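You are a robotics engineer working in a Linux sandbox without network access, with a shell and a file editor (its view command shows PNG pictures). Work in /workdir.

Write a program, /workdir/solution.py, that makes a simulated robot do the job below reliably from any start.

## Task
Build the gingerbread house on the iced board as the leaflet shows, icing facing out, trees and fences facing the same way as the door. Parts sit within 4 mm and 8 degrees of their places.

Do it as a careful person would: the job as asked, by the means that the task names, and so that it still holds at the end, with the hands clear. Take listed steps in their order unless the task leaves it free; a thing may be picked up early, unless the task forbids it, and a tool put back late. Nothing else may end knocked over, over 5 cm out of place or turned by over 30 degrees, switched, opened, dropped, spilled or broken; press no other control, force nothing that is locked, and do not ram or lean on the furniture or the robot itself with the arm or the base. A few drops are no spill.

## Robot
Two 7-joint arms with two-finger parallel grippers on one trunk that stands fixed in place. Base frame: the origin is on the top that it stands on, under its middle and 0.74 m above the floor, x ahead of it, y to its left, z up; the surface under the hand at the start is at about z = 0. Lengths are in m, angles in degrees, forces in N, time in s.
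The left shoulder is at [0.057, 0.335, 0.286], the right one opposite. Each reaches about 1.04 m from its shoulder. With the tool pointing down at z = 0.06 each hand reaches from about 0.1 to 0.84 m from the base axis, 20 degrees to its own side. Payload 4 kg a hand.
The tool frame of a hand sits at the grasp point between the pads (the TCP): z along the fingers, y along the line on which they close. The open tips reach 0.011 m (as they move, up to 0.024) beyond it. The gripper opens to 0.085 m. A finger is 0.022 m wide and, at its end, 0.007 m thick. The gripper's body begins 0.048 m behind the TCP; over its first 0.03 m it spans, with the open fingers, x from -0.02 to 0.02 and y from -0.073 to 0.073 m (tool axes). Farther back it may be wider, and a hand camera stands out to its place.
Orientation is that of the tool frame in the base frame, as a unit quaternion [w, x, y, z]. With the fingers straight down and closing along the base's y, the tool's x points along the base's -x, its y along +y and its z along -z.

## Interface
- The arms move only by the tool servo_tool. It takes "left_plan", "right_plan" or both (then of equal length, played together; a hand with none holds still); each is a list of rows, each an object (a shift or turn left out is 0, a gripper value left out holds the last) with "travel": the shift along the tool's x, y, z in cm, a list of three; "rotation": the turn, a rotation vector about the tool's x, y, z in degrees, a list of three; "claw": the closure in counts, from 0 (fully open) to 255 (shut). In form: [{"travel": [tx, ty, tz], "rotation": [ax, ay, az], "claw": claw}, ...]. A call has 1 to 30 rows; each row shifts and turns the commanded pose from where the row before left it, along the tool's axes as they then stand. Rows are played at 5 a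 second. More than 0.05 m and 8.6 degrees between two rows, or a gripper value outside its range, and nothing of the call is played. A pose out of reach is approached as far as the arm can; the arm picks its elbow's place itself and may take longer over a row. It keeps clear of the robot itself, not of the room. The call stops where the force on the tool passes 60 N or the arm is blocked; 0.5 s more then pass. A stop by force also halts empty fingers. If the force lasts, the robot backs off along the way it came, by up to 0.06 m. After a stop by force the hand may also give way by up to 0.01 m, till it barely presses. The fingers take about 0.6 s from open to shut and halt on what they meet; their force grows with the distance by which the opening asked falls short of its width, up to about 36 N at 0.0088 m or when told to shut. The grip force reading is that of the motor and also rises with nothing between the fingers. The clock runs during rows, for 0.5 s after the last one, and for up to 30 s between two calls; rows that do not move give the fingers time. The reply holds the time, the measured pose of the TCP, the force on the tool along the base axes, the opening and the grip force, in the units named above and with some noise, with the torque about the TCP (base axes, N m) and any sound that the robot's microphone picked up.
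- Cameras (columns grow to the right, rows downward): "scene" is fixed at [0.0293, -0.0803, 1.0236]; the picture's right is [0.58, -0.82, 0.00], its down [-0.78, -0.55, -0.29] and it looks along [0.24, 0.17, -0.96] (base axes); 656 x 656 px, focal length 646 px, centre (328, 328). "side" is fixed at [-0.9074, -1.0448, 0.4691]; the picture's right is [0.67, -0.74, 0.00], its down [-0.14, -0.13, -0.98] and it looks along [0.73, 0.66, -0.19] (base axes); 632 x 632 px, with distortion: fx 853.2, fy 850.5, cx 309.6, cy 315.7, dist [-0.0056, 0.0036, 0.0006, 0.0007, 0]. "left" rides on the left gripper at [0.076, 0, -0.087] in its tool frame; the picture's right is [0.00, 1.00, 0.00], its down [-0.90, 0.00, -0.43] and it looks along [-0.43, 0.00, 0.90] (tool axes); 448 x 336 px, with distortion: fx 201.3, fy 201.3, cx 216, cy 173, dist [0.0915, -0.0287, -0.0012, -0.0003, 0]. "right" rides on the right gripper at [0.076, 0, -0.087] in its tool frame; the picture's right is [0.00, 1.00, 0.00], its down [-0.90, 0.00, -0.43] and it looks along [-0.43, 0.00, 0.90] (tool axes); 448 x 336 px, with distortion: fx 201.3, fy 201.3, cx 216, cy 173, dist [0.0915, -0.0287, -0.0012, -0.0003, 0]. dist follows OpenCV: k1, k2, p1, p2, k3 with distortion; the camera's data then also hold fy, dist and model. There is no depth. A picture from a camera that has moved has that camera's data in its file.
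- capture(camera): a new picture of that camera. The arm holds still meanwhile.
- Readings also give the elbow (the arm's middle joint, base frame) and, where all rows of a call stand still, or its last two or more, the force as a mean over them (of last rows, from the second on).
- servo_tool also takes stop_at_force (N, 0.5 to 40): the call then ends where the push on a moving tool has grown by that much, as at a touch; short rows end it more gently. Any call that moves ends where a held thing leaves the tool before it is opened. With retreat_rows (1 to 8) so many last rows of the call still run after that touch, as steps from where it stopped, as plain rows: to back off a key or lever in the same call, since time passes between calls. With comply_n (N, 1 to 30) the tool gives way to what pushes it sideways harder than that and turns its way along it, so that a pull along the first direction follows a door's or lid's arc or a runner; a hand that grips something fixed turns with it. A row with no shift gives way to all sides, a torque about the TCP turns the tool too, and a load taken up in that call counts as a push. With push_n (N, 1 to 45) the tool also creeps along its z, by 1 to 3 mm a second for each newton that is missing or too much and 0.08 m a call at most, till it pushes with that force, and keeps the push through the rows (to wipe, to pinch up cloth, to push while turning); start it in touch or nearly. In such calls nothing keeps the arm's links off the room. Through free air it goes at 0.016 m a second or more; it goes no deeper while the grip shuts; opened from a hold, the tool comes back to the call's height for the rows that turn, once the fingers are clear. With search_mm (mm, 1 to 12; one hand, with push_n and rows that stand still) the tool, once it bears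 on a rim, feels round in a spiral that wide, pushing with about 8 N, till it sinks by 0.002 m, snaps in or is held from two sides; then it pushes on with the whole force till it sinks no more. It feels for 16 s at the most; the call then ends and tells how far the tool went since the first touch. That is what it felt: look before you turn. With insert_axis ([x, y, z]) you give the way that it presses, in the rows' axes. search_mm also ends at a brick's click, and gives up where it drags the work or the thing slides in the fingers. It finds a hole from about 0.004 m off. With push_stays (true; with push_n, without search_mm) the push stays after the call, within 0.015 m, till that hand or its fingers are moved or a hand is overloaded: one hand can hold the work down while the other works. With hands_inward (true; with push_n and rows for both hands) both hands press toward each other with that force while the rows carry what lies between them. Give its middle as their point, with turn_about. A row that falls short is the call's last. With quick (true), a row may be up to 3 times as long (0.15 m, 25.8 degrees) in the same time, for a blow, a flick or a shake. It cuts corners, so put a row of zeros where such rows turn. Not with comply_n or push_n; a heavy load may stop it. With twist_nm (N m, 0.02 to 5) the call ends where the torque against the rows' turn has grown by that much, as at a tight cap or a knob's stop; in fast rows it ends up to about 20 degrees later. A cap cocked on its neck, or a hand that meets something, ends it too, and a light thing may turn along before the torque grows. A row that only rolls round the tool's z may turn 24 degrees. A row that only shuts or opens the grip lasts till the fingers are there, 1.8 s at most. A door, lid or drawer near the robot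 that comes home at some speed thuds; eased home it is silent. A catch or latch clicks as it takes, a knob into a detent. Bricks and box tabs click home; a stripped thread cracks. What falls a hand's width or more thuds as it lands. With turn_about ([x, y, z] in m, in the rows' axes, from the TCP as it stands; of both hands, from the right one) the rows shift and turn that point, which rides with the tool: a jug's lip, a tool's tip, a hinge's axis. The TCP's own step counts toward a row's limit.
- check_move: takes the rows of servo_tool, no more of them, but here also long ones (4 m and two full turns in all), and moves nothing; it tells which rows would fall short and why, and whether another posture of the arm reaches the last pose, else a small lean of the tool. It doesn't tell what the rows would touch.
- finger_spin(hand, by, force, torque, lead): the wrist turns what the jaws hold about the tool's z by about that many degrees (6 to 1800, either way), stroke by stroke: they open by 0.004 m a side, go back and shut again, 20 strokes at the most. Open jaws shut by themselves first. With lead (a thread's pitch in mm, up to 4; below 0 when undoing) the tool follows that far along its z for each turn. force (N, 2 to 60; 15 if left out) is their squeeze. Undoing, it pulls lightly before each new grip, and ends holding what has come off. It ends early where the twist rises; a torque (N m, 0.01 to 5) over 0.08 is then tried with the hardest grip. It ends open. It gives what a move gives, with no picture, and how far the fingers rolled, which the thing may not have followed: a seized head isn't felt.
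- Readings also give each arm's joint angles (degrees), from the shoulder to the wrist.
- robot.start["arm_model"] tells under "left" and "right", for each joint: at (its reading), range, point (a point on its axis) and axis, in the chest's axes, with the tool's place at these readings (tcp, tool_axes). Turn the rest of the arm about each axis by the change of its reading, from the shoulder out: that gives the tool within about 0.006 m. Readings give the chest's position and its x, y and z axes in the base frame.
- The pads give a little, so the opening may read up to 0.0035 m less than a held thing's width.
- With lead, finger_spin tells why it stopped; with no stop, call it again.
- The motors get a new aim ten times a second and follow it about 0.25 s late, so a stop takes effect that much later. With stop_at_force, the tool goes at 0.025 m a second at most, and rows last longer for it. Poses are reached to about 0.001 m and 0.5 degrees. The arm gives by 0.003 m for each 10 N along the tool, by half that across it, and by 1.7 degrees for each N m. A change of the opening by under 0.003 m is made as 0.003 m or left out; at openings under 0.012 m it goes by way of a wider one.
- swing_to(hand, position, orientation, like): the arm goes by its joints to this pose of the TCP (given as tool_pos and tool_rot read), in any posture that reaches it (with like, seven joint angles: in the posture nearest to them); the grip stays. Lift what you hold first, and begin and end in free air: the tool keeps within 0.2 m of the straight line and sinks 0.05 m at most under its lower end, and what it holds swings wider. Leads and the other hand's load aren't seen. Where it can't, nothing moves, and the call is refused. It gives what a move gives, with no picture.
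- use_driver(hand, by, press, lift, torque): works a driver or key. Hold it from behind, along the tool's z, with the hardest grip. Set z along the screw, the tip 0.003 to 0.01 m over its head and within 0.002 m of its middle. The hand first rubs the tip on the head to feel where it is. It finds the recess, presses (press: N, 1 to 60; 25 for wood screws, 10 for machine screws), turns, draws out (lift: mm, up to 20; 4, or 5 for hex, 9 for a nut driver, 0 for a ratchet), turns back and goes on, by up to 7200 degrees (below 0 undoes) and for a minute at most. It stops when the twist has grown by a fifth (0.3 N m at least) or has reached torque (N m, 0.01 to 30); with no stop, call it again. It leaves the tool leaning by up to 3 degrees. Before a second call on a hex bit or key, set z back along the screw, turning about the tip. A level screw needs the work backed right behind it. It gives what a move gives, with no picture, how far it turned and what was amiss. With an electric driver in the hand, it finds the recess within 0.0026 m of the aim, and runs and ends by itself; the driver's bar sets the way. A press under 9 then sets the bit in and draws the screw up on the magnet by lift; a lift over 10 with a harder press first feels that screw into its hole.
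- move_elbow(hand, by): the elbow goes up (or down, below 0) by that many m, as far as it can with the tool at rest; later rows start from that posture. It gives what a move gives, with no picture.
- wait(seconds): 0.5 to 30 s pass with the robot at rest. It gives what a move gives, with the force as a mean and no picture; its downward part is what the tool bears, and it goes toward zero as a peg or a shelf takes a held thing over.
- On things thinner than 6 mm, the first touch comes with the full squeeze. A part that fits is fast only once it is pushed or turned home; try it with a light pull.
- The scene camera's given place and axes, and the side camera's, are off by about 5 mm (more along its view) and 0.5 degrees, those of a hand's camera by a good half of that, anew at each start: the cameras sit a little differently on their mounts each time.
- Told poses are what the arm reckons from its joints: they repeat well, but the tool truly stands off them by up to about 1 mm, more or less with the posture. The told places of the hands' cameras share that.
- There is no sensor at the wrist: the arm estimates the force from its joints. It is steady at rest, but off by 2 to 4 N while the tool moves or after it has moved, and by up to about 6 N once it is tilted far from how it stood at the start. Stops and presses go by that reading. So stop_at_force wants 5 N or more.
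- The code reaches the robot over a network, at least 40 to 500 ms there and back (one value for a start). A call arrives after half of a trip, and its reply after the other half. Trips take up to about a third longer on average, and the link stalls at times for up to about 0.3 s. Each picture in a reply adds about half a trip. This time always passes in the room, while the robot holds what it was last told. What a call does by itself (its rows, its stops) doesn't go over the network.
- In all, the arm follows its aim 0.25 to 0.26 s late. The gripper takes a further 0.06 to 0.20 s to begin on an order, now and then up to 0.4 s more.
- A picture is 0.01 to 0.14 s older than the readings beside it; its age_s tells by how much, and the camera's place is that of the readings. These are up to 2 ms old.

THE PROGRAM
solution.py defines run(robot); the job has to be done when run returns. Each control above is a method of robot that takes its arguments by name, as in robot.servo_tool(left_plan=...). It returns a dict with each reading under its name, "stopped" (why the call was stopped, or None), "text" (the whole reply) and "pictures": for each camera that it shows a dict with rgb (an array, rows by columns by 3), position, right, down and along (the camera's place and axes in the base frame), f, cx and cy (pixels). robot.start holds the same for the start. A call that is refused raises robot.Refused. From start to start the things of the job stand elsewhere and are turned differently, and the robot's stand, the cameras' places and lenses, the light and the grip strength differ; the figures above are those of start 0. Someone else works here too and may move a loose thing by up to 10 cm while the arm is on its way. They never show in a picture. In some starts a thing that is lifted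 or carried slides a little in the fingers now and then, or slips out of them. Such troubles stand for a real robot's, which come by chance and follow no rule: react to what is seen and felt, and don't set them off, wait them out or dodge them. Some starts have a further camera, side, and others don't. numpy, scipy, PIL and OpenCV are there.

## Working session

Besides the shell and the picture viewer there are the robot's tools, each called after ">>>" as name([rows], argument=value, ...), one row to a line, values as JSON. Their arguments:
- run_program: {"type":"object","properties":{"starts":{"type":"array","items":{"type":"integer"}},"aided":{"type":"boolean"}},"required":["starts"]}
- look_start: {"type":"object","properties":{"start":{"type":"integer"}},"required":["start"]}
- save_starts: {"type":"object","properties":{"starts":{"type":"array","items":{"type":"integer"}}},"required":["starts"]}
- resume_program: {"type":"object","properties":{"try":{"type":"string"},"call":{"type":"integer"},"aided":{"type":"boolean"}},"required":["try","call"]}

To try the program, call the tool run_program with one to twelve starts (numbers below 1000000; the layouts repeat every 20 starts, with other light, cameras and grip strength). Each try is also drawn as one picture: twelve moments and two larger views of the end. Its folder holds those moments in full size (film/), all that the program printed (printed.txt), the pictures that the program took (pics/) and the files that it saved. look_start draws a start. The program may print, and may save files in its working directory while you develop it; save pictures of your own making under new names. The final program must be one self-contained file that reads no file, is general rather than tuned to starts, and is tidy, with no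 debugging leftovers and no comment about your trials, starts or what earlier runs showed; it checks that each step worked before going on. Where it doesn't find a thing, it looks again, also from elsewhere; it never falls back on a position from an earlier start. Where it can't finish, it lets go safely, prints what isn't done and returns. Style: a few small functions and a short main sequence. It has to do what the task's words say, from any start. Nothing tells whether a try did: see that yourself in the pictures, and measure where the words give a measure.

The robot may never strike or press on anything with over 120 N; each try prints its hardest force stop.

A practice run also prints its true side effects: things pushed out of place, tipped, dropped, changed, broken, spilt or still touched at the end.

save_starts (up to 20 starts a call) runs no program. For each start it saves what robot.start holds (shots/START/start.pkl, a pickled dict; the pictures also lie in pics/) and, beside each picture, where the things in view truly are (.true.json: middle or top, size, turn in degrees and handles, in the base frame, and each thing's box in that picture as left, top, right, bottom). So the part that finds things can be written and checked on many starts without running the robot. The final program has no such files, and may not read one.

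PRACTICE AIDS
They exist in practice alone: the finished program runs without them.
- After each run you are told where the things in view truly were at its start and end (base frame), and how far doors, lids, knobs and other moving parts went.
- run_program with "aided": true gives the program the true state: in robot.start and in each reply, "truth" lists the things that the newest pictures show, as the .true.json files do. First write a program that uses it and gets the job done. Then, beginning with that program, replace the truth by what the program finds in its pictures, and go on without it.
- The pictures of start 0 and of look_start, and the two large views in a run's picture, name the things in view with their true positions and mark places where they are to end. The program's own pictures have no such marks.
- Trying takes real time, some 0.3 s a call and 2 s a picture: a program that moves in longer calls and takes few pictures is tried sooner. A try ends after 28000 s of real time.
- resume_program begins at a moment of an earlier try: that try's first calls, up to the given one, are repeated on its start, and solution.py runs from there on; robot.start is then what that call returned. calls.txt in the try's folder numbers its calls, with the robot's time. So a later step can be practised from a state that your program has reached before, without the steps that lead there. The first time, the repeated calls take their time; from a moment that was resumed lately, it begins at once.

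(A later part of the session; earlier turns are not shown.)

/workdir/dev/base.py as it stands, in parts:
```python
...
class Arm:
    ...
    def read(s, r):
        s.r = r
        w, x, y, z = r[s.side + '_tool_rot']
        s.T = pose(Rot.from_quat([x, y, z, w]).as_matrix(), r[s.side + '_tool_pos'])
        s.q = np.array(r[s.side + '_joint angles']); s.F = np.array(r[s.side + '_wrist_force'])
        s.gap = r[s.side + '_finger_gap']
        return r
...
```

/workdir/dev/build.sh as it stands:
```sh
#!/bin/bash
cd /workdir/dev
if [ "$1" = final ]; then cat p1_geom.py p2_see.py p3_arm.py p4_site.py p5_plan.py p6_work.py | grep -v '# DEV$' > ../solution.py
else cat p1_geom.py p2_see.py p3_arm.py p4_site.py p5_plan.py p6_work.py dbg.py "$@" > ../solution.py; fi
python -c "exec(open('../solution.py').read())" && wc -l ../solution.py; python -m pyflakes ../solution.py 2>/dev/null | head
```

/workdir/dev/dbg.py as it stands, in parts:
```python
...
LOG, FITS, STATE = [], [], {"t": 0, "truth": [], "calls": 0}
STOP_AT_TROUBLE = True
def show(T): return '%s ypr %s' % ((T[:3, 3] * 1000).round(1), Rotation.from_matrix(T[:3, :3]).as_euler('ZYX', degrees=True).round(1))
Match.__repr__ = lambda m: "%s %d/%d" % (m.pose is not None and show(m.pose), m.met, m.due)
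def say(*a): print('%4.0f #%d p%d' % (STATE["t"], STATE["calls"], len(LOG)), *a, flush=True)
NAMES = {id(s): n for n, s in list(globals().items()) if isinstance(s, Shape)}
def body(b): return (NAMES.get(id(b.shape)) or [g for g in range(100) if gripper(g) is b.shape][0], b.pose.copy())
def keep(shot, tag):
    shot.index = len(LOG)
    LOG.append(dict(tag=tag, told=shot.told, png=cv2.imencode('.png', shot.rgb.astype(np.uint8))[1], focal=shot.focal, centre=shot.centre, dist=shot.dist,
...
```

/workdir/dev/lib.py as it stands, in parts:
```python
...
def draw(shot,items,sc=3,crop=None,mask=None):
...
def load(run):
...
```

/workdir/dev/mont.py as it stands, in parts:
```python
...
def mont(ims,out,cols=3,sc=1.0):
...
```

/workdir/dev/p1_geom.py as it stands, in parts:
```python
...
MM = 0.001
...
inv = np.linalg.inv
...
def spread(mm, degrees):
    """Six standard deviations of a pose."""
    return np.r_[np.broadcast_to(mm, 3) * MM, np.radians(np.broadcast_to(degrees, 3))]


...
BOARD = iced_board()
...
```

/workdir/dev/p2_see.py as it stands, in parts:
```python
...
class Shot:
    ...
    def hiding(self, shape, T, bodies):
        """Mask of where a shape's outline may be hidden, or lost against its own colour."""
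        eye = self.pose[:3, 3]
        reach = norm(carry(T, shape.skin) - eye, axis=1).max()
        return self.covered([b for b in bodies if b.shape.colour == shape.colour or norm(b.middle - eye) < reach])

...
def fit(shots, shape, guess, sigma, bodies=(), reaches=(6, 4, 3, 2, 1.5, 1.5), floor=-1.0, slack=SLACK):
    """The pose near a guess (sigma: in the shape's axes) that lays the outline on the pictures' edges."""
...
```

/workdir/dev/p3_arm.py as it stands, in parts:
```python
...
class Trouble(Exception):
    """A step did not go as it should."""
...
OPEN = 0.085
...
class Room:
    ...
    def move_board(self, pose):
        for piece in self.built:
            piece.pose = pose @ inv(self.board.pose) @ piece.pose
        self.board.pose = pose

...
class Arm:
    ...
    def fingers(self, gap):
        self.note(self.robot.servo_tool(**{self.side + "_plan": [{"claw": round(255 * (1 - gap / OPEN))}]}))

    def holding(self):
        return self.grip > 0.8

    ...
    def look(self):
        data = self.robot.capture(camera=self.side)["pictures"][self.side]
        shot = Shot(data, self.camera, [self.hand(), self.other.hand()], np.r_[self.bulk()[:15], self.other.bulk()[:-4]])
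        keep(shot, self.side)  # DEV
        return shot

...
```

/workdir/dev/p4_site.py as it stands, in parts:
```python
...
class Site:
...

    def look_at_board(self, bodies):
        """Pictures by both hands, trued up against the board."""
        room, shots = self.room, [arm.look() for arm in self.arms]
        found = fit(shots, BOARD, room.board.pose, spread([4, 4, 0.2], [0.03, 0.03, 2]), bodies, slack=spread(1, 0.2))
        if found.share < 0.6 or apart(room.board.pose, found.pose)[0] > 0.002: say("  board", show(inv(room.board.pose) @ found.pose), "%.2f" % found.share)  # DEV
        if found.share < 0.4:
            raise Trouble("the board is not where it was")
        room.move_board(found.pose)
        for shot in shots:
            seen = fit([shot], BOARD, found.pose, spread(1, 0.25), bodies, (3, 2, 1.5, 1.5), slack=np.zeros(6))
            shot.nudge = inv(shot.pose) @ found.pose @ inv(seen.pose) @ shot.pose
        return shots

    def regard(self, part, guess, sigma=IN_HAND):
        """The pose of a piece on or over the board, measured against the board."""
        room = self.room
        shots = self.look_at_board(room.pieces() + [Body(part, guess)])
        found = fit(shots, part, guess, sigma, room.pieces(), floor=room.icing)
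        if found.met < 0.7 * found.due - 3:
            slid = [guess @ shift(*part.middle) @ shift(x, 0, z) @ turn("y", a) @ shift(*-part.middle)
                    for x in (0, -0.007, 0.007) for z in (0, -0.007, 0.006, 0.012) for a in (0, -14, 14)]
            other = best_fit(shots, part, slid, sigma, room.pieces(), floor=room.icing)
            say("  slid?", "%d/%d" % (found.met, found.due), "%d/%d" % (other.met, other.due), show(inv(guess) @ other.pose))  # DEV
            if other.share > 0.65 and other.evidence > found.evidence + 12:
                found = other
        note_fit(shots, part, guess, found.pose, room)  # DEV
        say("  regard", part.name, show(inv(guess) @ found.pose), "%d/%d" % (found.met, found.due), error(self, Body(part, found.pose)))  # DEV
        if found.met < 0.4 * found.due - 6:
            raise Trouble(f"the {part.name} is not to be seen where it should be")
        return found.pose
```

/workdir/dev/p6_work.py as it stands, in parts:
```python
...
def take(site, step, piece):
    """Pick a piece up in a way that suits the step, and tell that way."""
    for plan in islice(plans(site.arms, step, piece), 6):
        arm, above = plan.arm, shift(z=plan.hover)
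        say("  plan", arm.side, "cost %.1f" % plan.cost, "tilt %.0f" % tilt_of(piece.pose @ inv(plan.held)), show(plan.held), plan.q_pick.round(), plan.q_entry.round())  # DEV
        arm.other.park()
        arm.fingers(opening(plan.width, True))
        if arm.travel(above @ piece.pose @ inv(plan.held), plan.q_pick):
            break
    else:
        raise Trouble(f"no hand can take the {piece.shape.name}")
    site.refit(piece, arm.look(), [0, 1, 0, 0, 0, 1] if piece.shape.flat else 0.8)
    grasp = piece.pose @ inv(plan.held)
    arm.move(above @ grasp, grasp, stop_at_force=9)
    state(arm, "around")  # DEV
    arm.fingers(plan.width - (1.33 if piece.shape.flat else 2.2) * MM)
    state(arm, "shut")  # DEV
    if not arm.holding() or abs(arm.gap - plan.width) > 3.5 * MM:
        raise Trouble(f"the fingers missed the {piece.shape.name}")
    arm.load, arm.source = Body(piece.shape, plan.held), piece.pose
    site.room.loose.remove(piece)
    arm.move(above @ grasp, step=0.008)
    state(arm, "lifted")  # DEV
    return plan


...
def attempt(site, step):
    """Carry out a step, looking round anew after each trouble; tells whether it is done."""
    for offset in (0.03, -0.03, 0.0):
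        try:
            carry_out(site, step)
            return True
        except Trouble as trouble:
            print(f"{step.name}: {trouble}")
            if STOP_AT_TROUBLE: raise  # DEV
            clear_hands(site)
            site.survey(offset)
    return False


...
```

>>> run_program(starts=[0,5], aided=true)

```text
start 0: the program ran to its end; ended at 279 s after 153 calls; force stops 0; side effects: gin wall1 is still touched; picture: runs/013_start0/film.png
truly, at the start (base frame, m): iced board middle [0.346, 0.009, 0.009], turned -93.0 degrees; door gable middle [0.467, 0.25, 0.059], turned -86.0 degrees; window gable middle [0.458, 0.39, 0.059], turned -86.0 degrees; gingerbread wall middle [0.399, 0.386, 0.038], turned -86.0 degrees; biscuit tree middle [0.42, -0.17, 0.041], turned -115.0 degrees; biscuit fence middle [0.353, -0.169, 0.025], turned -115.0 degrees; gingerbread wall middle [0.407, 0.246, 0.038], turned -86.0 degrees; biscuit tree middle [0.387, -0.238, 0.041], turned -115.0 degrees; biscuit fence middle [0.311, -0.26, 0.025], turned -115.0 degrees; red lollipop middle [0.184, -0.1, 0.008], turned 176.0 degrees; roof slab middle [0.218, 0.361, 0.012], turned -126.0 degrees; roof slab middle [0.193, 0.206, 0.012], turned -164.0 degrees; biscuit chimney middle [0.487, -0.165, 0.019], turned -147.0 degrees; gingerbread leaflet middle [0.629, 0.02, 0.133], turned -90.0 degrees; biscuit rack middle [0.433, 0.318, 0.009], turned -86.0 degrees; biscuit rack middle [0.359, -0.227, 0.009], turned -115.0 degrees
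truly, at the end (base frame, m): iced board middle [0.346, 0.009, 0.009], turned -93.0 degrees; door gable middle [0.337, 0.01, 0.059], turned -92.0 degrees; window gable middle [0.427, 0.005, 0.059], turned 87.0 degrees; gingerbread wall middle [0.398, 0.386, 0.038], turned -86.0 degrees; biscuit tree middle [0.42, -0.17, 0.041], turned -115.0 degrees; biscuit fence middle [0.353, -0.169, 0.025], turned -115.0 degrees; gingerbread wall middle [0.383, 0.049, 0.056], turned 177.0 degrees; biscuit tree middle [0.387, -0.238, 0.041], turned -115.0 degrees; biscuit fence middle [0.311, -0.26, 0.025], turned -115.0 degrees; red lollipop middle [0.184, -0.1, 0.008], turned 176.0 degrees; roof slab middle [0.218, 0.361, 0.012], turned -126.0 degrees; roof slab middle [0.193, 0.206, 0.012], turned -164.0 degrees; biscuit chimney middle [0.487, -0.165, 0.019], turned -147.0 degrees; gingerbread leaflet middle [0.629, 0.02, 0.133], turned -90.0 degrees; biscuit rack middle [0.359, -0.227, 0.009], turned -115.0 degrees; biscuit rack middle [0.433, 0.318, 0.009], turned -86.0 degrees
202 #112 p40   regard gable [-4.1 -0.6 -1.4] ypr [0.5 2.8 0.1] 157/193 err [ 0.6 -2.1 -0.4] tilt 5
 202 #112 p40     at [-6.3 -0.7 18.1] ypr [ 0.2  6.2 -0.6] F [0.7, -0.9, -1.3] grip 4.2
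 206 #116 p40     [poised] [-0.  -0.3  0.6] ypr [ 0.1 -0.1  0.2] F=[-0.3, -0.4, -1.8] gap=6.9 grip=4.1
 208 #117 p40     [in] [ 0.6 -0.5 -0. ] ypr [ 0.1 -0.2  0.1] F=[1.2, 0.5, -1.8] gap=6.9 grip=4.2
 208 #119 p42   regard gable [-0.3 -0.8  1.3] ypr [-0.   0.4  0.2] 77/111 err [ 0.8 -0.9  1. ] tilt 0
 208 #119 p42     at [-0.6 -0.2  7.3] ypr [-0.6  0.2  0. ] F [1.2, 0.5, -1.8] grip 4.2
 210 #120 p42     [seated] [ 0.9 -0.1  0.4] ypr [ 0.1 -0.1  0. ] F=[0.8, -0.2, -2.0] gap=6.9 grip=3.9
 210 #122 p44   regard gable [-0.3 -0.7  0.1] ypr [0.  0.  0.3] 75/101 err [ 1.4 -1.5  0.6] tilt 0
 210 #122 p44     at [-1.2  0.3 -0.1] ypr [-0.5  0.3  0.2] F [0.8, -0.2, -2.0] grip 3.9
 212 #126 p46   regard gable [ 0.2 -0.3 -0.6] ypr [ 0.  -0.  -0.2] 229/277 err [ 0.5 -1.2  0. ] tilt 0
 212 #126 p46   PLACED window gable 1.0 mm 0.5 deg [-0.9  0.2 -0.7] ypr [-0.5  0.3  0. ]
 212 #126 p46 STEP left wall
 226 #133 p47   refit wall [-0.5  1.8  0. ] ypr [ 3.6  0.  -0. ] 71/79 err [2.4 0.1 0.1] tilt 0
 226 #133 p47   face True icing 0.29 red 0.00 seen 0.80
 226 #133 p47   plan left cost 1.8 tilt 0 [ 0.   0.  60.9] ypr [180.   0. 180.] [  13.   24.   -0.  119.   -0.   37. -106.] [ 46.  26.   7. 103.  -4.  51. -59.]
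 246 #138 p48   refit wall [-2.9 -0.9  0.1] ypr [0.2 0.  0. ] 72/109 err [-0.5  2.6  0.2] tilt 0
 248 #139 p48     [around] [ 0.1 -0.2  0.1] ypr [-0.1  0.1 -0.2] F=[1.2, 0.4, -1.5] gap=22.8 grip=0.1
 249 #140 p48     [shut] [ 0.1 -0.2  0.1] ypr [-0.1  0.1 -0.2] F=[1.3, 0.4, -1.4] gap=6.9 grip=4.0
 251 #141 p48     [lifted] [-0.3 -0.5 -0.3] ypr [-0.1  0.1 -0.2] F=[2.6, -1.1, -3.2] gap=6.9 grip=4.3
 257 #144 p48     [entry] [-0.1  0.3 -0.1] ypr [0.  0.  0.1] F=[0.8, -0.3, -0.5] gap=6.9 grip=3.9
 274 #148 p48   watch doubt [0.74 3.26] best sum 4.00 [ 0.   -0.19  0.1 ]
 274 #150 p50   board [-0.5 -1.  -0. ] ypr [0. 0. 0.] 0.55
 274 #150 p50   regard wall [-0.9  0.6  1.5] ypr [0.5 0.  0.4] 103/145 err [ 0.5 -0.4  0.9] tilt 0
 274 #150 p50     at [-2.1  0.9 86.6] ypr [25.5  0.1  0.3] F [0.8, -0.3, -0.5] grip 3.9
 279 #153 p52   board [-0.1 -0.3 -0. ] ypr [0. 0. 0.] 0.21
left wall: the board is not where it was
the board is not where it was
 279 #153 p52 cpu 33
Not done: left wall, right wall, left roof slab, right roof slab, chimney, left tree, right tree, lollipop, left fence, right fence

start 5: the program ran to its end; ended at 435 s after 217 calls; force stops 0; side effects: gin roof1 broken; picture: runs/013_start5/film.png
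truly, at the start (base frame, m): iced board middle [0.365, -0.03, 0.009], turned -90.0 degrees; door gable middle [0.462, 0.175, 0.059], turned -92.0 degrees; window gable middle [0.467, 0.315, 0.059], turned -92.0 degrees; gingerbread wall middle [0.407, 0.317, 0.038], turned -92.0 degrees; biscuit tree middle [0.34, -0.177, 0.041], turned -59.0 degrees; biscuit fence middle [0.303, -0.232, 0.025], turned -59.0 degrees; gingerbread wall middle [0.402, 0.177, 0.038], turned -92.0 degrees; biscuit tree middle [0.379, -0.242, 0.041], turned -59.0 degrees; biscuit fence middle [0.355, -0.318, 0.025], turned -59.0 degrees; red lollipop middle [0.488, -0.24, 0.008], turned -14.0 degrees; roof slab middle [0.142, 0.198, 0.012], turned 145.0 degrees; roof slab middle [0.284, 0.14, 0.012], turned -91.0 degrees; biscuit chimney middle [0.196, -0.148, 0.019], turned -137.0 degrees; biscuit rack middle [0.435, 0.246, 0.009], turned -92.0 degrees; gingerbread leaflet middle [0.629, -0.03, 0.133], turned -90.0 degrees; biscuit rack middle [0.354, -0.26, 0.009], turned -59.0 degrees
truly, at the end (base frame, m): iced board middle [0.365, -0.03, 0.009], turned -90.0 degrees; door gable middle [0.355, -0.03, 0.059], turned -90.0 degrees; window gable middle [0.445, -0.03, 0.059], turned 90.0 degrees; gingerbread wall middle [0.401, -0.072, 0.038], turned 0.0 degrees; biscuit tree middle [0.34, -0.177, 0.041], turned -59.0 degrees; biscuit fence middle [0.303, -0.232, 0.025], turned -59.0 degrees; gingerbread wall middle [0.4, 0.012, 0.038], turned -180.0 degrees; biscuit tree middle [0.379, -0.242, 0.041], turned -59.0 degrees; biscuit fence middle [0.355, -0.318, 0.025], turned -59.0 degrees; red lollipop middle [0.488, -0.24, 0.008], turned -14.0 degrees; roof slab middle [0.142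, 0.198, 0.012], turned 145.0 degrees; roof slab middle [-8.454, 9.847, -60.728], turned -91.0 degrees; biscuit chimney middle [0.196, -0.148, 0.019], turned -137.0 degrees; biscuit rack middle [0.435, 0.246, 0.009], turned -92.0 degrees; gingerbread leaflet middle [0.629, -0.03, 0.133], turned -90.0 degrees; biscuit rack middle [0.354, -0.26, 0.009], turned -59.0 degrees
.1] F=[-0.5, -1.4, 0.0] gap=6.6 grip=7.0
 361 #175 p56     [lifted] [0.3 0.5 0.6] ypr [ 0.   0.2 -0.1] F=[-0.6, -1.2, -1.4] gap=6.6 grip=7.1
 372 #178 p56     [entry] [-0.2 -0.1 -0.3] ypr [ 0.1 -0.2 -0. ] F=[-0.7, -0.9, 2.0] gap=6.6 grip=6.6
 381 #182 p56   watch doubt [1.75 5.01] best sum 4.08 [ 0.14 -0.14  0.17]
 381 #184 p58   regard wall [-0.3  0.4 -1.8] ypr [ 0.  -1.3 -0.2] 96/120 err [ 0.   0.7 -1.6] tilt 1
 381 #184 p58     at [-0.7 -0.3 83.4] ypr [25.  -1.  -0.3] F [-0.7, -0.9, 2.0] grip 6.6
 386 #187 p60   regard wall [-1.1  0.8  1.1] ypr [0.  1.1 0.2] 37/37 err [-0.3  1.1 -1.3] tilt 2
 386 #187 p60     at [-1.3  0.3 18.7] ypr [-0.2  1.1  0.5] F [-0.7, -1.5, 2.3] grip 7.0
 389 #189 p60     [poised] [ 0.5  0.1 -0.4] ypr [ 0.2 -0.2  0.2] F=[-1.2, 0.0, 1.0] gap=6.6 grip=6.9
 390 #190 p60     [in] [-0.2 -0.1  0.3] ypr [ 0.2 -0.2  0.2] F=[0.4, -1.5, 1.7] gap=6.6 grip=6.8
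 390 #192 p62   regard wall [-0.1  0.4 -0.1] ypr [ 0.2  0.1 -0.1] 9/9 err [-1.   0.1 -0.7] tilt 1
 390 #192 p62     at [-0.5  0.1  7.3] ypr [-0.1  0.3 -0.1] F [0.4, -1.5, 1.7] grip 6.8
 392 #193 p62     [seated] [0.4 0.7 0.5] ypr [ 0.2 -0.2  0.2] F=[-2.2, -1.5, 0.2] gap=6.6 grip=6.9
 392 #195 p64   regard wall [0.2 0.7 0.1] ypr [ 0.1 -0.3 -0.2] 8/8 err [-0.4  0.6 -0.9] tilt 1
 392 #195 p64     at [ 0.3 -0.5  0.1] ypr [-0.2 -0.1 -0.2] F [-2.2, -1.5, 0.2] grip 6.9
 395 #199 p66   regard wall [-0.3 -0.1 -0.4] ypr [ 0.4  0.6 -0.2] 31/31 err [-0.4  0.6 -0.4] tilt 0
 395 #199 p66   PLACED right wall 0.4 mm 0.7 deg [-0.2 -0.5 -0.3] ypr [ 0.2  0.6 -0.4]
 395 #199 p66 STEP left roof slab
 411 #206 p67   refit roof slab [ 0.3  0.1 -0.1] ypr [ 0.1 -0.   0. ] 183/200 err [ 0.2  0.  -0.5] tilt 0
 411 #206 p67   plan right cost 2.3 tilt 15 [ 4.   0.  20.5] ypr [-180.  -15. -180.] [79. 43. 10. 96. 13. 37. 97.] [ 71.  55.  12.  68.  22.  86. 117.]
 431 #215 p68   refit roof slab [-0.1  0.3 -0.2] ypr [-0.1 -0.   0. ] 163/180 err [-0.1  0.3 -0.7] tilt 0
 434 #216 p68     [around] [-0.2  0.  -0.2] ypr [-0.   0.1  0. ] F=[0.5, 0.4, -1.4] gap=80.0 grip=0.1
 435 #217 p68   !! right stopped in row 1 (right hand): the held thing left the tool; the commanded pose is now the measured one ['heard: crash']
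 435 #217 p68     [shut] [-0.1 -0.1 -0.3] ypr [-0.   0.1 -0.1] F=[0.9, 0.1, -0.9] gap=62.8 grip=0.1
left roof slab: the fingers missed the roof slab
the fingers missed the roof slab
 435 #217 p68 cpu 46
Not done: left roof slab, right roof slab, chimney, left tree, right tree, lollipop, left fence, right fence
```

```bash
cd /workdir; tail -4 runs/013_start5/calls.txt | cut -c1-250; python - <<'EOF'
import json,glob
for t in json.load(open(glob.glob('/workdir/shots/5/pics/*scene*.true.json')[0]))['things']: print(t['name'],t['size'])
EOF
cat > solution.py <<'EOF'
def run(robot):
    def claw(c, n=1):
        r = robot.servo_tool(right_plan=[{"claw": c}] * n)
        return r
    for c in range(52, 66):
        claw(35)
        r = claw(c)
        w = robot.wait(seconds=0.7)
        print(c, "asked %.1f" % (85 * (1 - c / 255)), r["right_finger_gap"], r["right_finger_force"], w["right_finger_gap"], w["right_finger_force"], r["stopped"], [l for l in r["text"].splitlines() if "heard" in l])
        if r["stopped"]: break
EOF
```

```text
214 431.2 s servo_tool
215 431.4 s capture
216 433.8 s servo_tool
217 435.0 s servo_tool
iced board [0.196, 0.224, 0.018]
door gable [0.123, 0.007, 0.105]
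window gable [0.123, 0.007, 0.105]
gingerbread wall [0.082, 0.007, 0.064]
biscuit tree [0.042, 0.007, 0.07]
biscuit fence [0.06, 0.007, 0.038]
gingerbread wall [0.082, 0.007, 0.064]
biscuit tree [0.042, 0.007, 0.07]
biscuit fence [0.06, 0.007, 0.038]
red lollipop [0.022, 0.022, 0.068]
roof slab [0.066, 0.118, 0.024]
roof slab [0.066, 0.118, 0.024]
biscuit chimney [0.032, 0.022, 0.038]
biscuit rack [0.26, 0.104, 0.018]
gingerbread leaflet [0.42, 0.193, 0.265]
biscuit rack [0.2, 0.104, 0.018]
```

```bash
cd /workdir/dev; cat > vb.py <<'EOF'
exec(open('/workdir/dev/lib.py').read())
ims=[]
for a in sys.argv[1:]:
    run,ps=a.split(':'); D,S=load(run)
    for p in ps.split(','):
        s=S[int(p)]; ims.append(draw(s,[(BOARD,D['board'])],2,None,s.hiding(BOARD,D['board'],s.room)))
mont(ims,'/workdir/v/a.png',2,1)
EOF
python vb.py 013_start0:48,49,50,51
```

```text
(no output)
```

View /workdir/v/a.png

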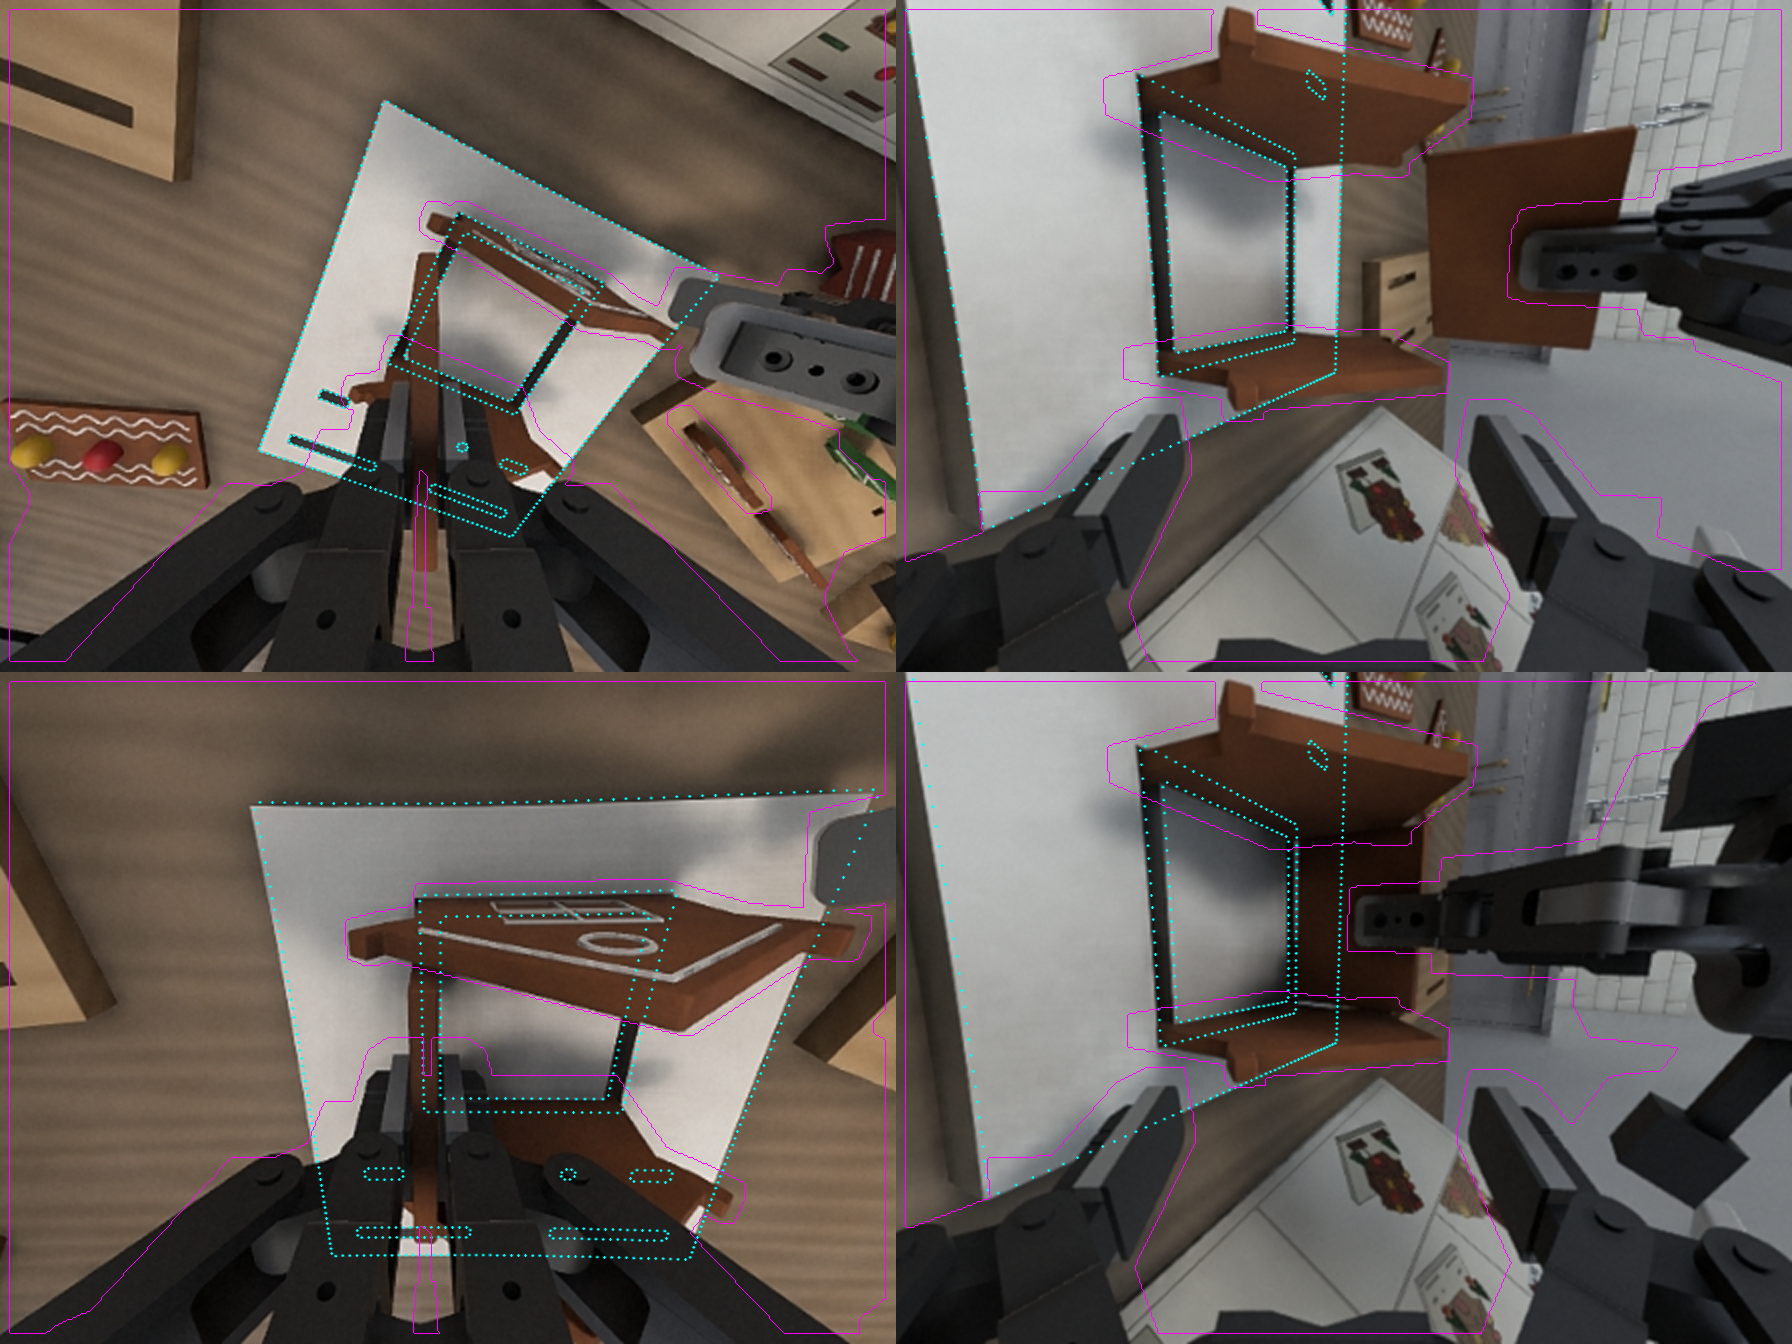

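>>> resume_program(try="013_start5", call=216)

```text
start 5: the program ran to its end; ended at 473 s after 33 calls; force stops 0; side effects: gin roof1 broken; picture: runs/014_start5/film.png
truly, at the start (base frame, m): iced board middle [0.365, -0.03, 0.009], turned -90.0 degrees; door gable middle [0.462, 0.175, 0.059], turned -92.0 degrees; window gable middle [0.467, 0.315, 0.059], turned -92.0 degrees; gingerbread wall middle [0.407, 0.317, 0.038], turned -92.0 degrees; biscuit tree middle [0.34, -0.177, 0.041], turned -59.0 degrees; biscuit fence middle [0.303, -0.232, 0.025], turned -59.0 degrees; gingerbread wall middle [0.402, 0.177, 0.038], turned -92.0 degrees; biscuit tree middle [0.379, -0.242, 0.041], turned -59.0 degrees; biscuit fence middle [0.355, -0.318, 0.025], turned -59.0 degrees; red lollipop middle [0.488, -0.24, 0.008], turned -14.0 degrees; roof slab middle [0.142, 0.198, 0.012], turned 145.0 degrees; roof slab middle [0.284, 0.14, 0.012], turned -91.0 degrees; biscuit chimney middle [0.196, -0.148, 0.019], turned -137.0 degrees; biscuit rack middle [0.435, 0.246, 0.009], turned -92.0 degrees; gingerbread leaflet middle [0.629, -0.03, 0.133], turned -90.0 degrees; biscuit rack middle [0.354, -0.26, 0.009], turned -59.0 degrees
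truly, at the end (base frame, m): iced board middle [0.365, -0.03, 0.009], turned -90.0 degrees; door gable middle [0.355, -0.03, 0.059], turned -90.0 degrees; window gable middle [0.445, -0.03, 0.059], turned 90.0 degrees; gingerbread wall middle [0.401, -0.072, 0.038], turned 0.0 degrees; biscuit tree middle [0.34, -0.177, 0.041], turned -59.0 degrees; biscuit fence middle [0.303, -0.232, 0.025], turned -59.0 degrees; gingerbread wall middle [0.4, 0.012, 0.038], turned -180.0 degrees; biscuit tree middle [0.379, -0.242, 0.041], turned -59.0 degrees; biscuit fence middle [0.355, -0.318, 0.025], turned -59.0 degrees; red lollipop middle [0.488, -0.24, 0.008], turned -14.0 degrees; roof slab middle [0.142, 0.198, 0.012], turned 145.0 degrees; roof slab middle [-8.454, 9.847, -60.728], turned -91.0 degrees; biscuit chimney middle [0.196, -0.148, 0.019], turned -137.0 degrees; biscuit rack middle [0.435, 0.246, 0.009], turned -92.0 degrees; gingerbread leaflet middle [0.629, -0.03, 0.133], turned -90.0 degrees; biscuit rack middle [0.354, -0.26, 0.009], turned -59.0 degrees
52 asked 67.7 0.0679 0.0 0.0679 0.0 None []
53 asked 67.3 0.0671 0.0 0.0671 0.0 None []
54 asked 67.0 0.0671 0.0 0.0671 0.1 None []
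55 asked 66.7 0.0671 0.0 0.0671 0.1 None []
56 asked 66.3 0.0659 0.0 0.0659 0.2 None []
57 asked 66.0 0.0659 0.1 0.0659 0.0 None []
58 asked 65.7 0.0659 0.0 0.0659 0.0 None []
59 asked 65.3 0.0659 0.0 0.0659 0.1 None []
60 asked 65.0 0.0659 3.0 0.0659 3.1 None []
61 asked 64.7 0.0659 4.1 0.0659 4.7 None []
62 asked 64.3 0.0628 0.3 0.0655 0.1 stopped in row 1 (right hand): the held thing left the tool; the commanded pose is now the measured one ['heard: crash']
```

```bash
cd /workdir/dev; cat > sub.py <<'EOF'
def sub(f,a,b,n=1):
    s=open(f).read(); assert s.count(a)>=1,(f,a); open(f,'w').write(s.replace(a,b) if n==0 else s.replace(a,b,n))
def cut(f,a,b,new):
    s=open(f).read(); i=s.index(a); j=s.index(b,i) if b else len(s); open(f,'w').write(s[:i]+new+s[j:])
EOF
python - <<'EOF'
from sub import *
cut('p4_site.py','    def look_at_board(','    def regard(','''    def look_at_board(self, bodies):
        """Pictures by both hands, trued up against the board."""
        room, shots = self.room, [arm.look() for arm in self.arms]
        board = fit(shots, BOARD, room.board.pose, spread([4, 4, 0.2], [0.03, 0.03, 2]), bodies, slack=spread(1, 0.2)).pose
        views = [fit([shot], BOARD, board, spread(1.2, 0.25), bodies, (5, 3, 2, 1.5, 1.5), slack=np.zeros(6)) for shot in shots]
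        say("  board", show(inv(room.board.pose) @ board), [("%d/%d" % (v.met, v.due), show(inv(board) @ v.pose)) for v in views])  # DEV
        if sum(view.met - 0.4 * view.due for view in views) < 0:
            raise Trouble("the board is not where it was")
        room.move_board(board)
        for shot, view in zip(shots, views):
            shot.nudge = inv(shot.pose) @ board @ inv(view.pose) @ shot.pose
        return shots

''')
sub('p3_arm.py','''    def holding(self):''','''    def pinch(self, gap):
        """Close on a brittle thing, anew and one count further each time, till the fingers feel it."""
        for counts in range(6):
            if counts:
                self.fingers(gap + 5 * MM)
            self.fingers(gap - counts * OPEN / 255)
            say("    pinch", counts, self.gap, self.grip)  # DEV
            if self.grip > 2.2:
                break

    def holding(self):''')
sub('p6_work.py',"arm.fingers(plan.width - (1.33 if piece.shape.flat else 2.2) * MM)","arm.pinch(plan.width - (1.33 if piece.shape.flat else 0.67) * MM)")
sub('dbg.py',"""def say(*a): print('%4.0f #%d p%d' % (STATE["t"], STATE["calls"], len(LOG)), *a, flush=True)""",
"""def say(*a):
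    line = ' '.join(map(str, ('%4.0f #%d p%d' % (STATE["t"], STATE["calls"], len(LOG)), *a)))
    open('say.txt', 'a').write(line + '\\n')
    if any(k in line for k in ('!!', 'MISS', 'cpu', 'TROUBLE')): print(line[:170], flush=True)""")
sub('p6_work.py','''            if STOP_AT_TROUBLE: raise  # DEV''','''            say("TROUBLE", trouble)  # DEV
            if STOP_AT_TROUBLE: raise  # DEV''')
EOF
./build.sh
```

```text
1584 ../solution.py
```

>>> run_program(starts=[0,5,6], aided=true)

```text
start 0: the program ran to its end; ended at 644 s after 512 calls; force stops 0; side effects: gin roof0 broken; gin roof1 broken; picture: runs/015_start0/film.png
truly, at the start (base frame, m): iced board middle [0.346, 0.009, 0.009], turned -93.0 degrees; door gable middle [0.467, 0.25, 0.059], turned -86.0 degrees; window gable middle [0.458, 0.39, 0.059], turned -86.0 degrees; gingerbread wall middle [0.399, 0.386, 0.038], turned -86.0 degrees; biscuit tree middle [0.42, -0.17, 0.041], turned -115.0 degrees; biscuit fence middle [0.353, -0.169, 0.025], turned -115.0 degrees; gingerbread wall middle [0.407, 0.246, 0.038], turned -86.0 degrees; biscuit tree middle [0.387, -0.238, 0.041], turned -115.0 degrees; biscuit fence middle [0.311, -0.26, 0.025], turned -115.0 degrees; red lollipop middle [0.184, -0.1, 0.008], turned 176.0 degrees; roof slab middle [0.218, 0.361, 0.012], turned -126.0 degrees; roof slab middle [0.193, 0.206, 0.012], turned -164.0 degrees; biscuit chimney middle [0.487, -0.165, 0.019], turned -147.0 degrees; gingerbread leaflet middle [0.629, 0.02, 0.133], turned -90.0 degrees; biscuit rack middle [0.433, 0.318, 0.009], turned -86.0 degrees; biscuit rack middle [0.359, -0.227, 0.009], turned -115.0 degrees
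truly, at the end (base frame, m): iced board middle [0.347, 0.009, 0.009], turned -93.0 degrees; door gable middle [0.332, 0.009, 0.059], turned -93.0 degrees; window gable middle [0.427, 0.005, 0.059], turned 88.0 degrees; gingerbread wall middle [0.381, -0.036, 0.038], turned -3.0 degrees; biscuit tree middle [0.42, -0.17, 0.041], turned -115.0 degrees; biscuit fence middle [0.353, -0.169, 0.025], turned -115.0 degrees; gingerbread wall middle [0.383, 0.051, 0.038], turned 177.0 degrees; biscuit tree middle [0.387, -0.238, 0.041], turned -115.0 degrees; biscuit fence middle [0.311, -0.26, 0.025], turned -115.0 degrees; red lollipop middle [0.184, -0.1, 0.008], turned 176.0 degrees; roof slab middle [-8.45, 8.892, -60.731], turned -93.0 degrees; roof slab middle [-8.45, 9.908, -60.731], turned 88.0 degrees; biscuit chimney middle [0.373, 0.007, 0.044], turned -88.0 degrees; gingerbread leaflet middle [0.629, 0.02, 0.133], turned -90.0 degrees; biscuit rack middle [0.359, -0.227, 0.009], turned -115.0 degrees; biscuit rack middle [0.433, 0.318, 0.009], turned -86.0 degrees
 150 #73 p26   MISSED
 286 #162 p54   MISSED
 292 #172 p58   MISSED
 298 #182 p62   MISSED
 303 #191 p66   MISSED
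 309 #201 p70   MISSED
 315 #211 p74   MISSED
 321 #221 p78   MISSED
 404 #276 p98   MISSED
 412 #292 p106   MISSED
 597 #429 p144   MISSED
 604 #443 p150   MISSED
 611 #455 p156   MISSED
 617 #464 p158   !! right stopped in row 2 (right hand): the force on the tool changed by as much as was asked; the commanded pose now lies on the row's line, as far alon
 619 #467 p160   !! right stopped in row 2 (right hand): the force on the tool changed by as much as was asked; the commanded pose now lies on the row's line, as far alon
 619 #469 p162   MISSED
 626 #478 p164   !! right stopped in row 2 (right hand): the force on the tool changed by as much as was asked; the commanded pose now lies on the row's line, as far alon
 627 #481 p166   !! right stopped in row 2 (right hand): the force on the tool changed by as much as was asked; the commanded pose now lies on the row's line, as far alon
 627 #483 p168   MISSED
 634 #492 p170   !! right stopped in row 2 (right hand): the force on the tool changed by as much as was asked; the commanded pose now lies on the row's line, as far alon
 635 #497 p174   MISSED
 641 #506 p176   !! right None ['heard: crash']
chimney: the chimney is not to be seen where it should be
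 644 #512 p180 TROUBLE the chimney is not to be seen where it should be
the chimney is not to be seen where it should be
 644 #512 p180 cpu 66
Not done: chimney, left tree, right tree, lollipop, left fence, right fence

start 5: the program ran to its end; ended at 666 s after 409 calls; force stops 0; side effects: gin roof0 broken; gin roof1 broken; picture: runs/015_start5/film.png
truly, at the start (base frame, m): iced board middle [0.365, -0.03, 0.009], turned -90.0 degrees; door gable middle [0.462, 0.175, 0.059], turned -92.0 degrees; window gable middle [0.467, 0.315, 0.059], turned -92.0 degrees; gingerbread wall middle [0.407, 0.317, 0.038], turned -92.0 degrees; biscuit tree middle [0.34, -0.177, 0.041], turned -59.0 degrees; biscuit fence middle [0.303, -0.232, 0.025], turned -59.0 degrees; gingerbread wall middle [0.402, 0.177, 0.038], turned -92.0 degrees; biscuit tree middle [0.379, -0.242, 0.041], turned -59.0 degrees; biscuit fence middle [0.355, -0.318, 0.025], turned -59.0 degrees; red lollipop middle [0.488, -0.24, 0.008], turned -14.0 degrees; roof slab middle [0.142, 0.198, 0.012], turned 145.0 degrees; roof slab middle [0.284, 0.14, 0.012], turned -91.0 degrees; biscuit chimney middle [0.196, -0.148, 0.019], turned -137.0 degrees; biscuit rack middle [0.435, 0.246, 0.009], turned -92.0 degrees; gingerbread leaflet middle [0.629, -0.03, 0.133], turned -90.0 degrees; biscuit rack middle [0.354, -0.26, 0.009], turned -59.0 degrees
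truly, at the end (base frame, m): iced board middle [0.365, -0.03, 0.009], turned -90.0 degrees; door gable middle [0.355, -0.029, 0.059], turned -90.0 degrees; window gable middle [0.445, -0.029, 0.059], turned 90.0 degrees; gingerbread wall middle [0.4, -0.071, 0.038], turned 0.0 degrees; biscuit tree middle [0.34, -0.177, 0.041], turned -59.0 degrees; biscuit fence middle [0.303, -0.232, 0.025], turned -59.0 degrees; gingerbread wall middle [0.4, 0.012, 0.038], turned -180.0 degrees; biscuit tree middle [0.379, -0.242, 0.041], turned -59.0 degrees; biscuit fence middle [0.355, -0.318, 0.025], turned -59.0 degrees; red lollipop middle [0.488, -0.24, 0.008], turned -14.0 degrees; roof slab middle [-8.453, 8.839, -60.731], turned -90.0 degrees; roof slab middle [-8.454, 9.854, -60.731], turned -90.0 degrees; biscuit chimney middle [0.404, -0.027, 0.051], turned -94.0 degrees; biscuit rack middle [0.354, -0.26, 0.009], turned -59.0 degrees; gingerbread leaflet middle [0.629, -0.03, 0.133], turned -90.0 degrees; biscuit rack middle [0.435, 0.246, 0.009], turned -92.0 degrees
LIKE left [-51.3   2.6  12.5 113.1  -1.   64.4  19.4] [-63.   3.  -0. 113.   0.  64.  18.]
 602 #324 p96   MISSED
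 613 #338 p102   MISSED
 623 #352 p108   MISSED
 631 #361 p110   !! left stopped in row 2 (left hand): the force on the tool changed by as much as was asked; the commanded pose now lies on the row's line, as far along 
 633 #364 p112   !! left stopped in row 2 (left hand): the force on the tool changed by as much as was asked; the commanded pose now lies on the row's line, as far along 
 633 #366 p114   MISSED
 641 #375 p116   !! left stopped in row 2 (left hand): the force on the tool changed by as much as was asked; the commanded pose now lies on the row's line, as far along 
 643 #378 p118   !! left stopped in row 2 (left hand): the force on the tool changed by as much as was asked; the commanded pose now lies on the row's line, as far along 
 643 #380 p120   MISSED
 652 #389 p122   !! left stopped in row 2 (left hand): the force on the tool changed by as much as was asked; the commanded pose now lies on the row's line, as far along 
 653 #394 p126   MISSED
 662 #403 p128   !! left None ['heard: crash']
chimney: the chimney is not to be seen where it should be
 665 #409 p132 TROUBLE the chimney is not to be seen where it should be
the chimney is not to be seen where it should be
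 665 #409 p132 cpu 66
Not done: chimney, left tree, right tree, lollipop, left fence, right fence

start 6: the program ran to its end; ended at 183 s after 66 calls; force stops 0; side effects: gin front broken; bit~0/2 is still touched; picture: runs/015_start6/film.png
truly, at the start (base frame, m): iced board middle [0.4, -0.019, 0.009], turned -88.0 degrees; door gable middle [0.468, 0.196, 0.059], turned -94.0 degrees; window gable middle [0.478, 0.336, 0.059], turned -94.0 degrees; gingerbread wall middle [0.418, 0.34, 0.038], turned -94.0 degrees; biscuit tree middle [0.39, -0.171, 0.041], turned -83.0 degrees; biscuit fence middle [0.334, -0.206, 0.025], turned -83.0 degrees; gingerbread wall middle [0.408, 0.2, 0.038], turned -94.0 degrees; biscuit tree middle [0.4, -0.246, 0.041], turned -83.0 degrees; biscuit fence middle [0.347, -0.305, 0.025], turned -83.0 degrees; red lollipop middle [0.515, -0.367, 0.008], turned -70.0 degrees; roof slab middle [0.208, 0.293, 0.012], turned 158.0 degrees; roof slab middle [0.275, 0.15, 0.012], turned -93.0 degrees; biscuit chimney middle [0.224, -0.209, 0.019], turned 50.0 degrees; biscuit rack middle [0.37, -0.252, 0.009], turned -83.0 degrees; gingerbread leaflet middle [0.628, 0.01, 0.133], turned -90.0 degrees; biscuit rack middle [0.443, 0.268, 0.009], turned -94.0 degrees
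truly, at the end (base frame, m): iced board middle [0.4, -0.019, 0.009], turned -88.0 degrees; door gable middle [-8.45, 0.847, -60.687], turned -94.0 degrees; window gable middle [0.478, 0.336, 0.059], turned -94.0 degrees; gingerbread wall middle [0.418, 0.34, 0.038], turned -94.0 degrees; biscuit tree middle [0.39, -0.171, 0.041], turned -83.0 degrees; biscuit fence middle [0.334, -0.206, 0.025], turned -83.0 degrees; gingerbread wall middle [0.408, 0.2, 0.038], turned -94.0 degrees; biscuit tree middle [0.4, -0.246, 0.041], turned -83.0 degrees; biscuit fence middle [0.347, -0.305, 0.025], turned -83.0 degrees; red lollipop middle [0.515, -0.367, 0.008], turned -70.0 degrees; roof slab middle [0.208, 0.293, 0.012], turned 158.0 degrees; roof slab middle [0.275, 0.15, 0.012], turned -93.0 degrees; biscuit chimney middle [0.224, -0.209, 0.019], turned 50.0 degrees; biscuit rack middle [0.37, -0.252, 0.009], turned -83.0 degrees; gingerbread leaflet middle [0.628, 0.01, 0.133], turned -90.0 degrees; chilled dough log middle [0.415, -0.45, 0.04], turned -90.0 degrees
 160 #56 p20   !! left None ['heard: crash']
door gable: the gable is not to be seen where it should be
 182 #66 p22 TROUBLE the gable is not to be seen where it should be
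the gable is not to be seen where it should be
 182 #66 p22 cpu 25
Not done: door gable, window gable, left wall, right wall, left roof slab, right roof slab, chimney, left tree, right tree, lollipop, left fence, right fence
```

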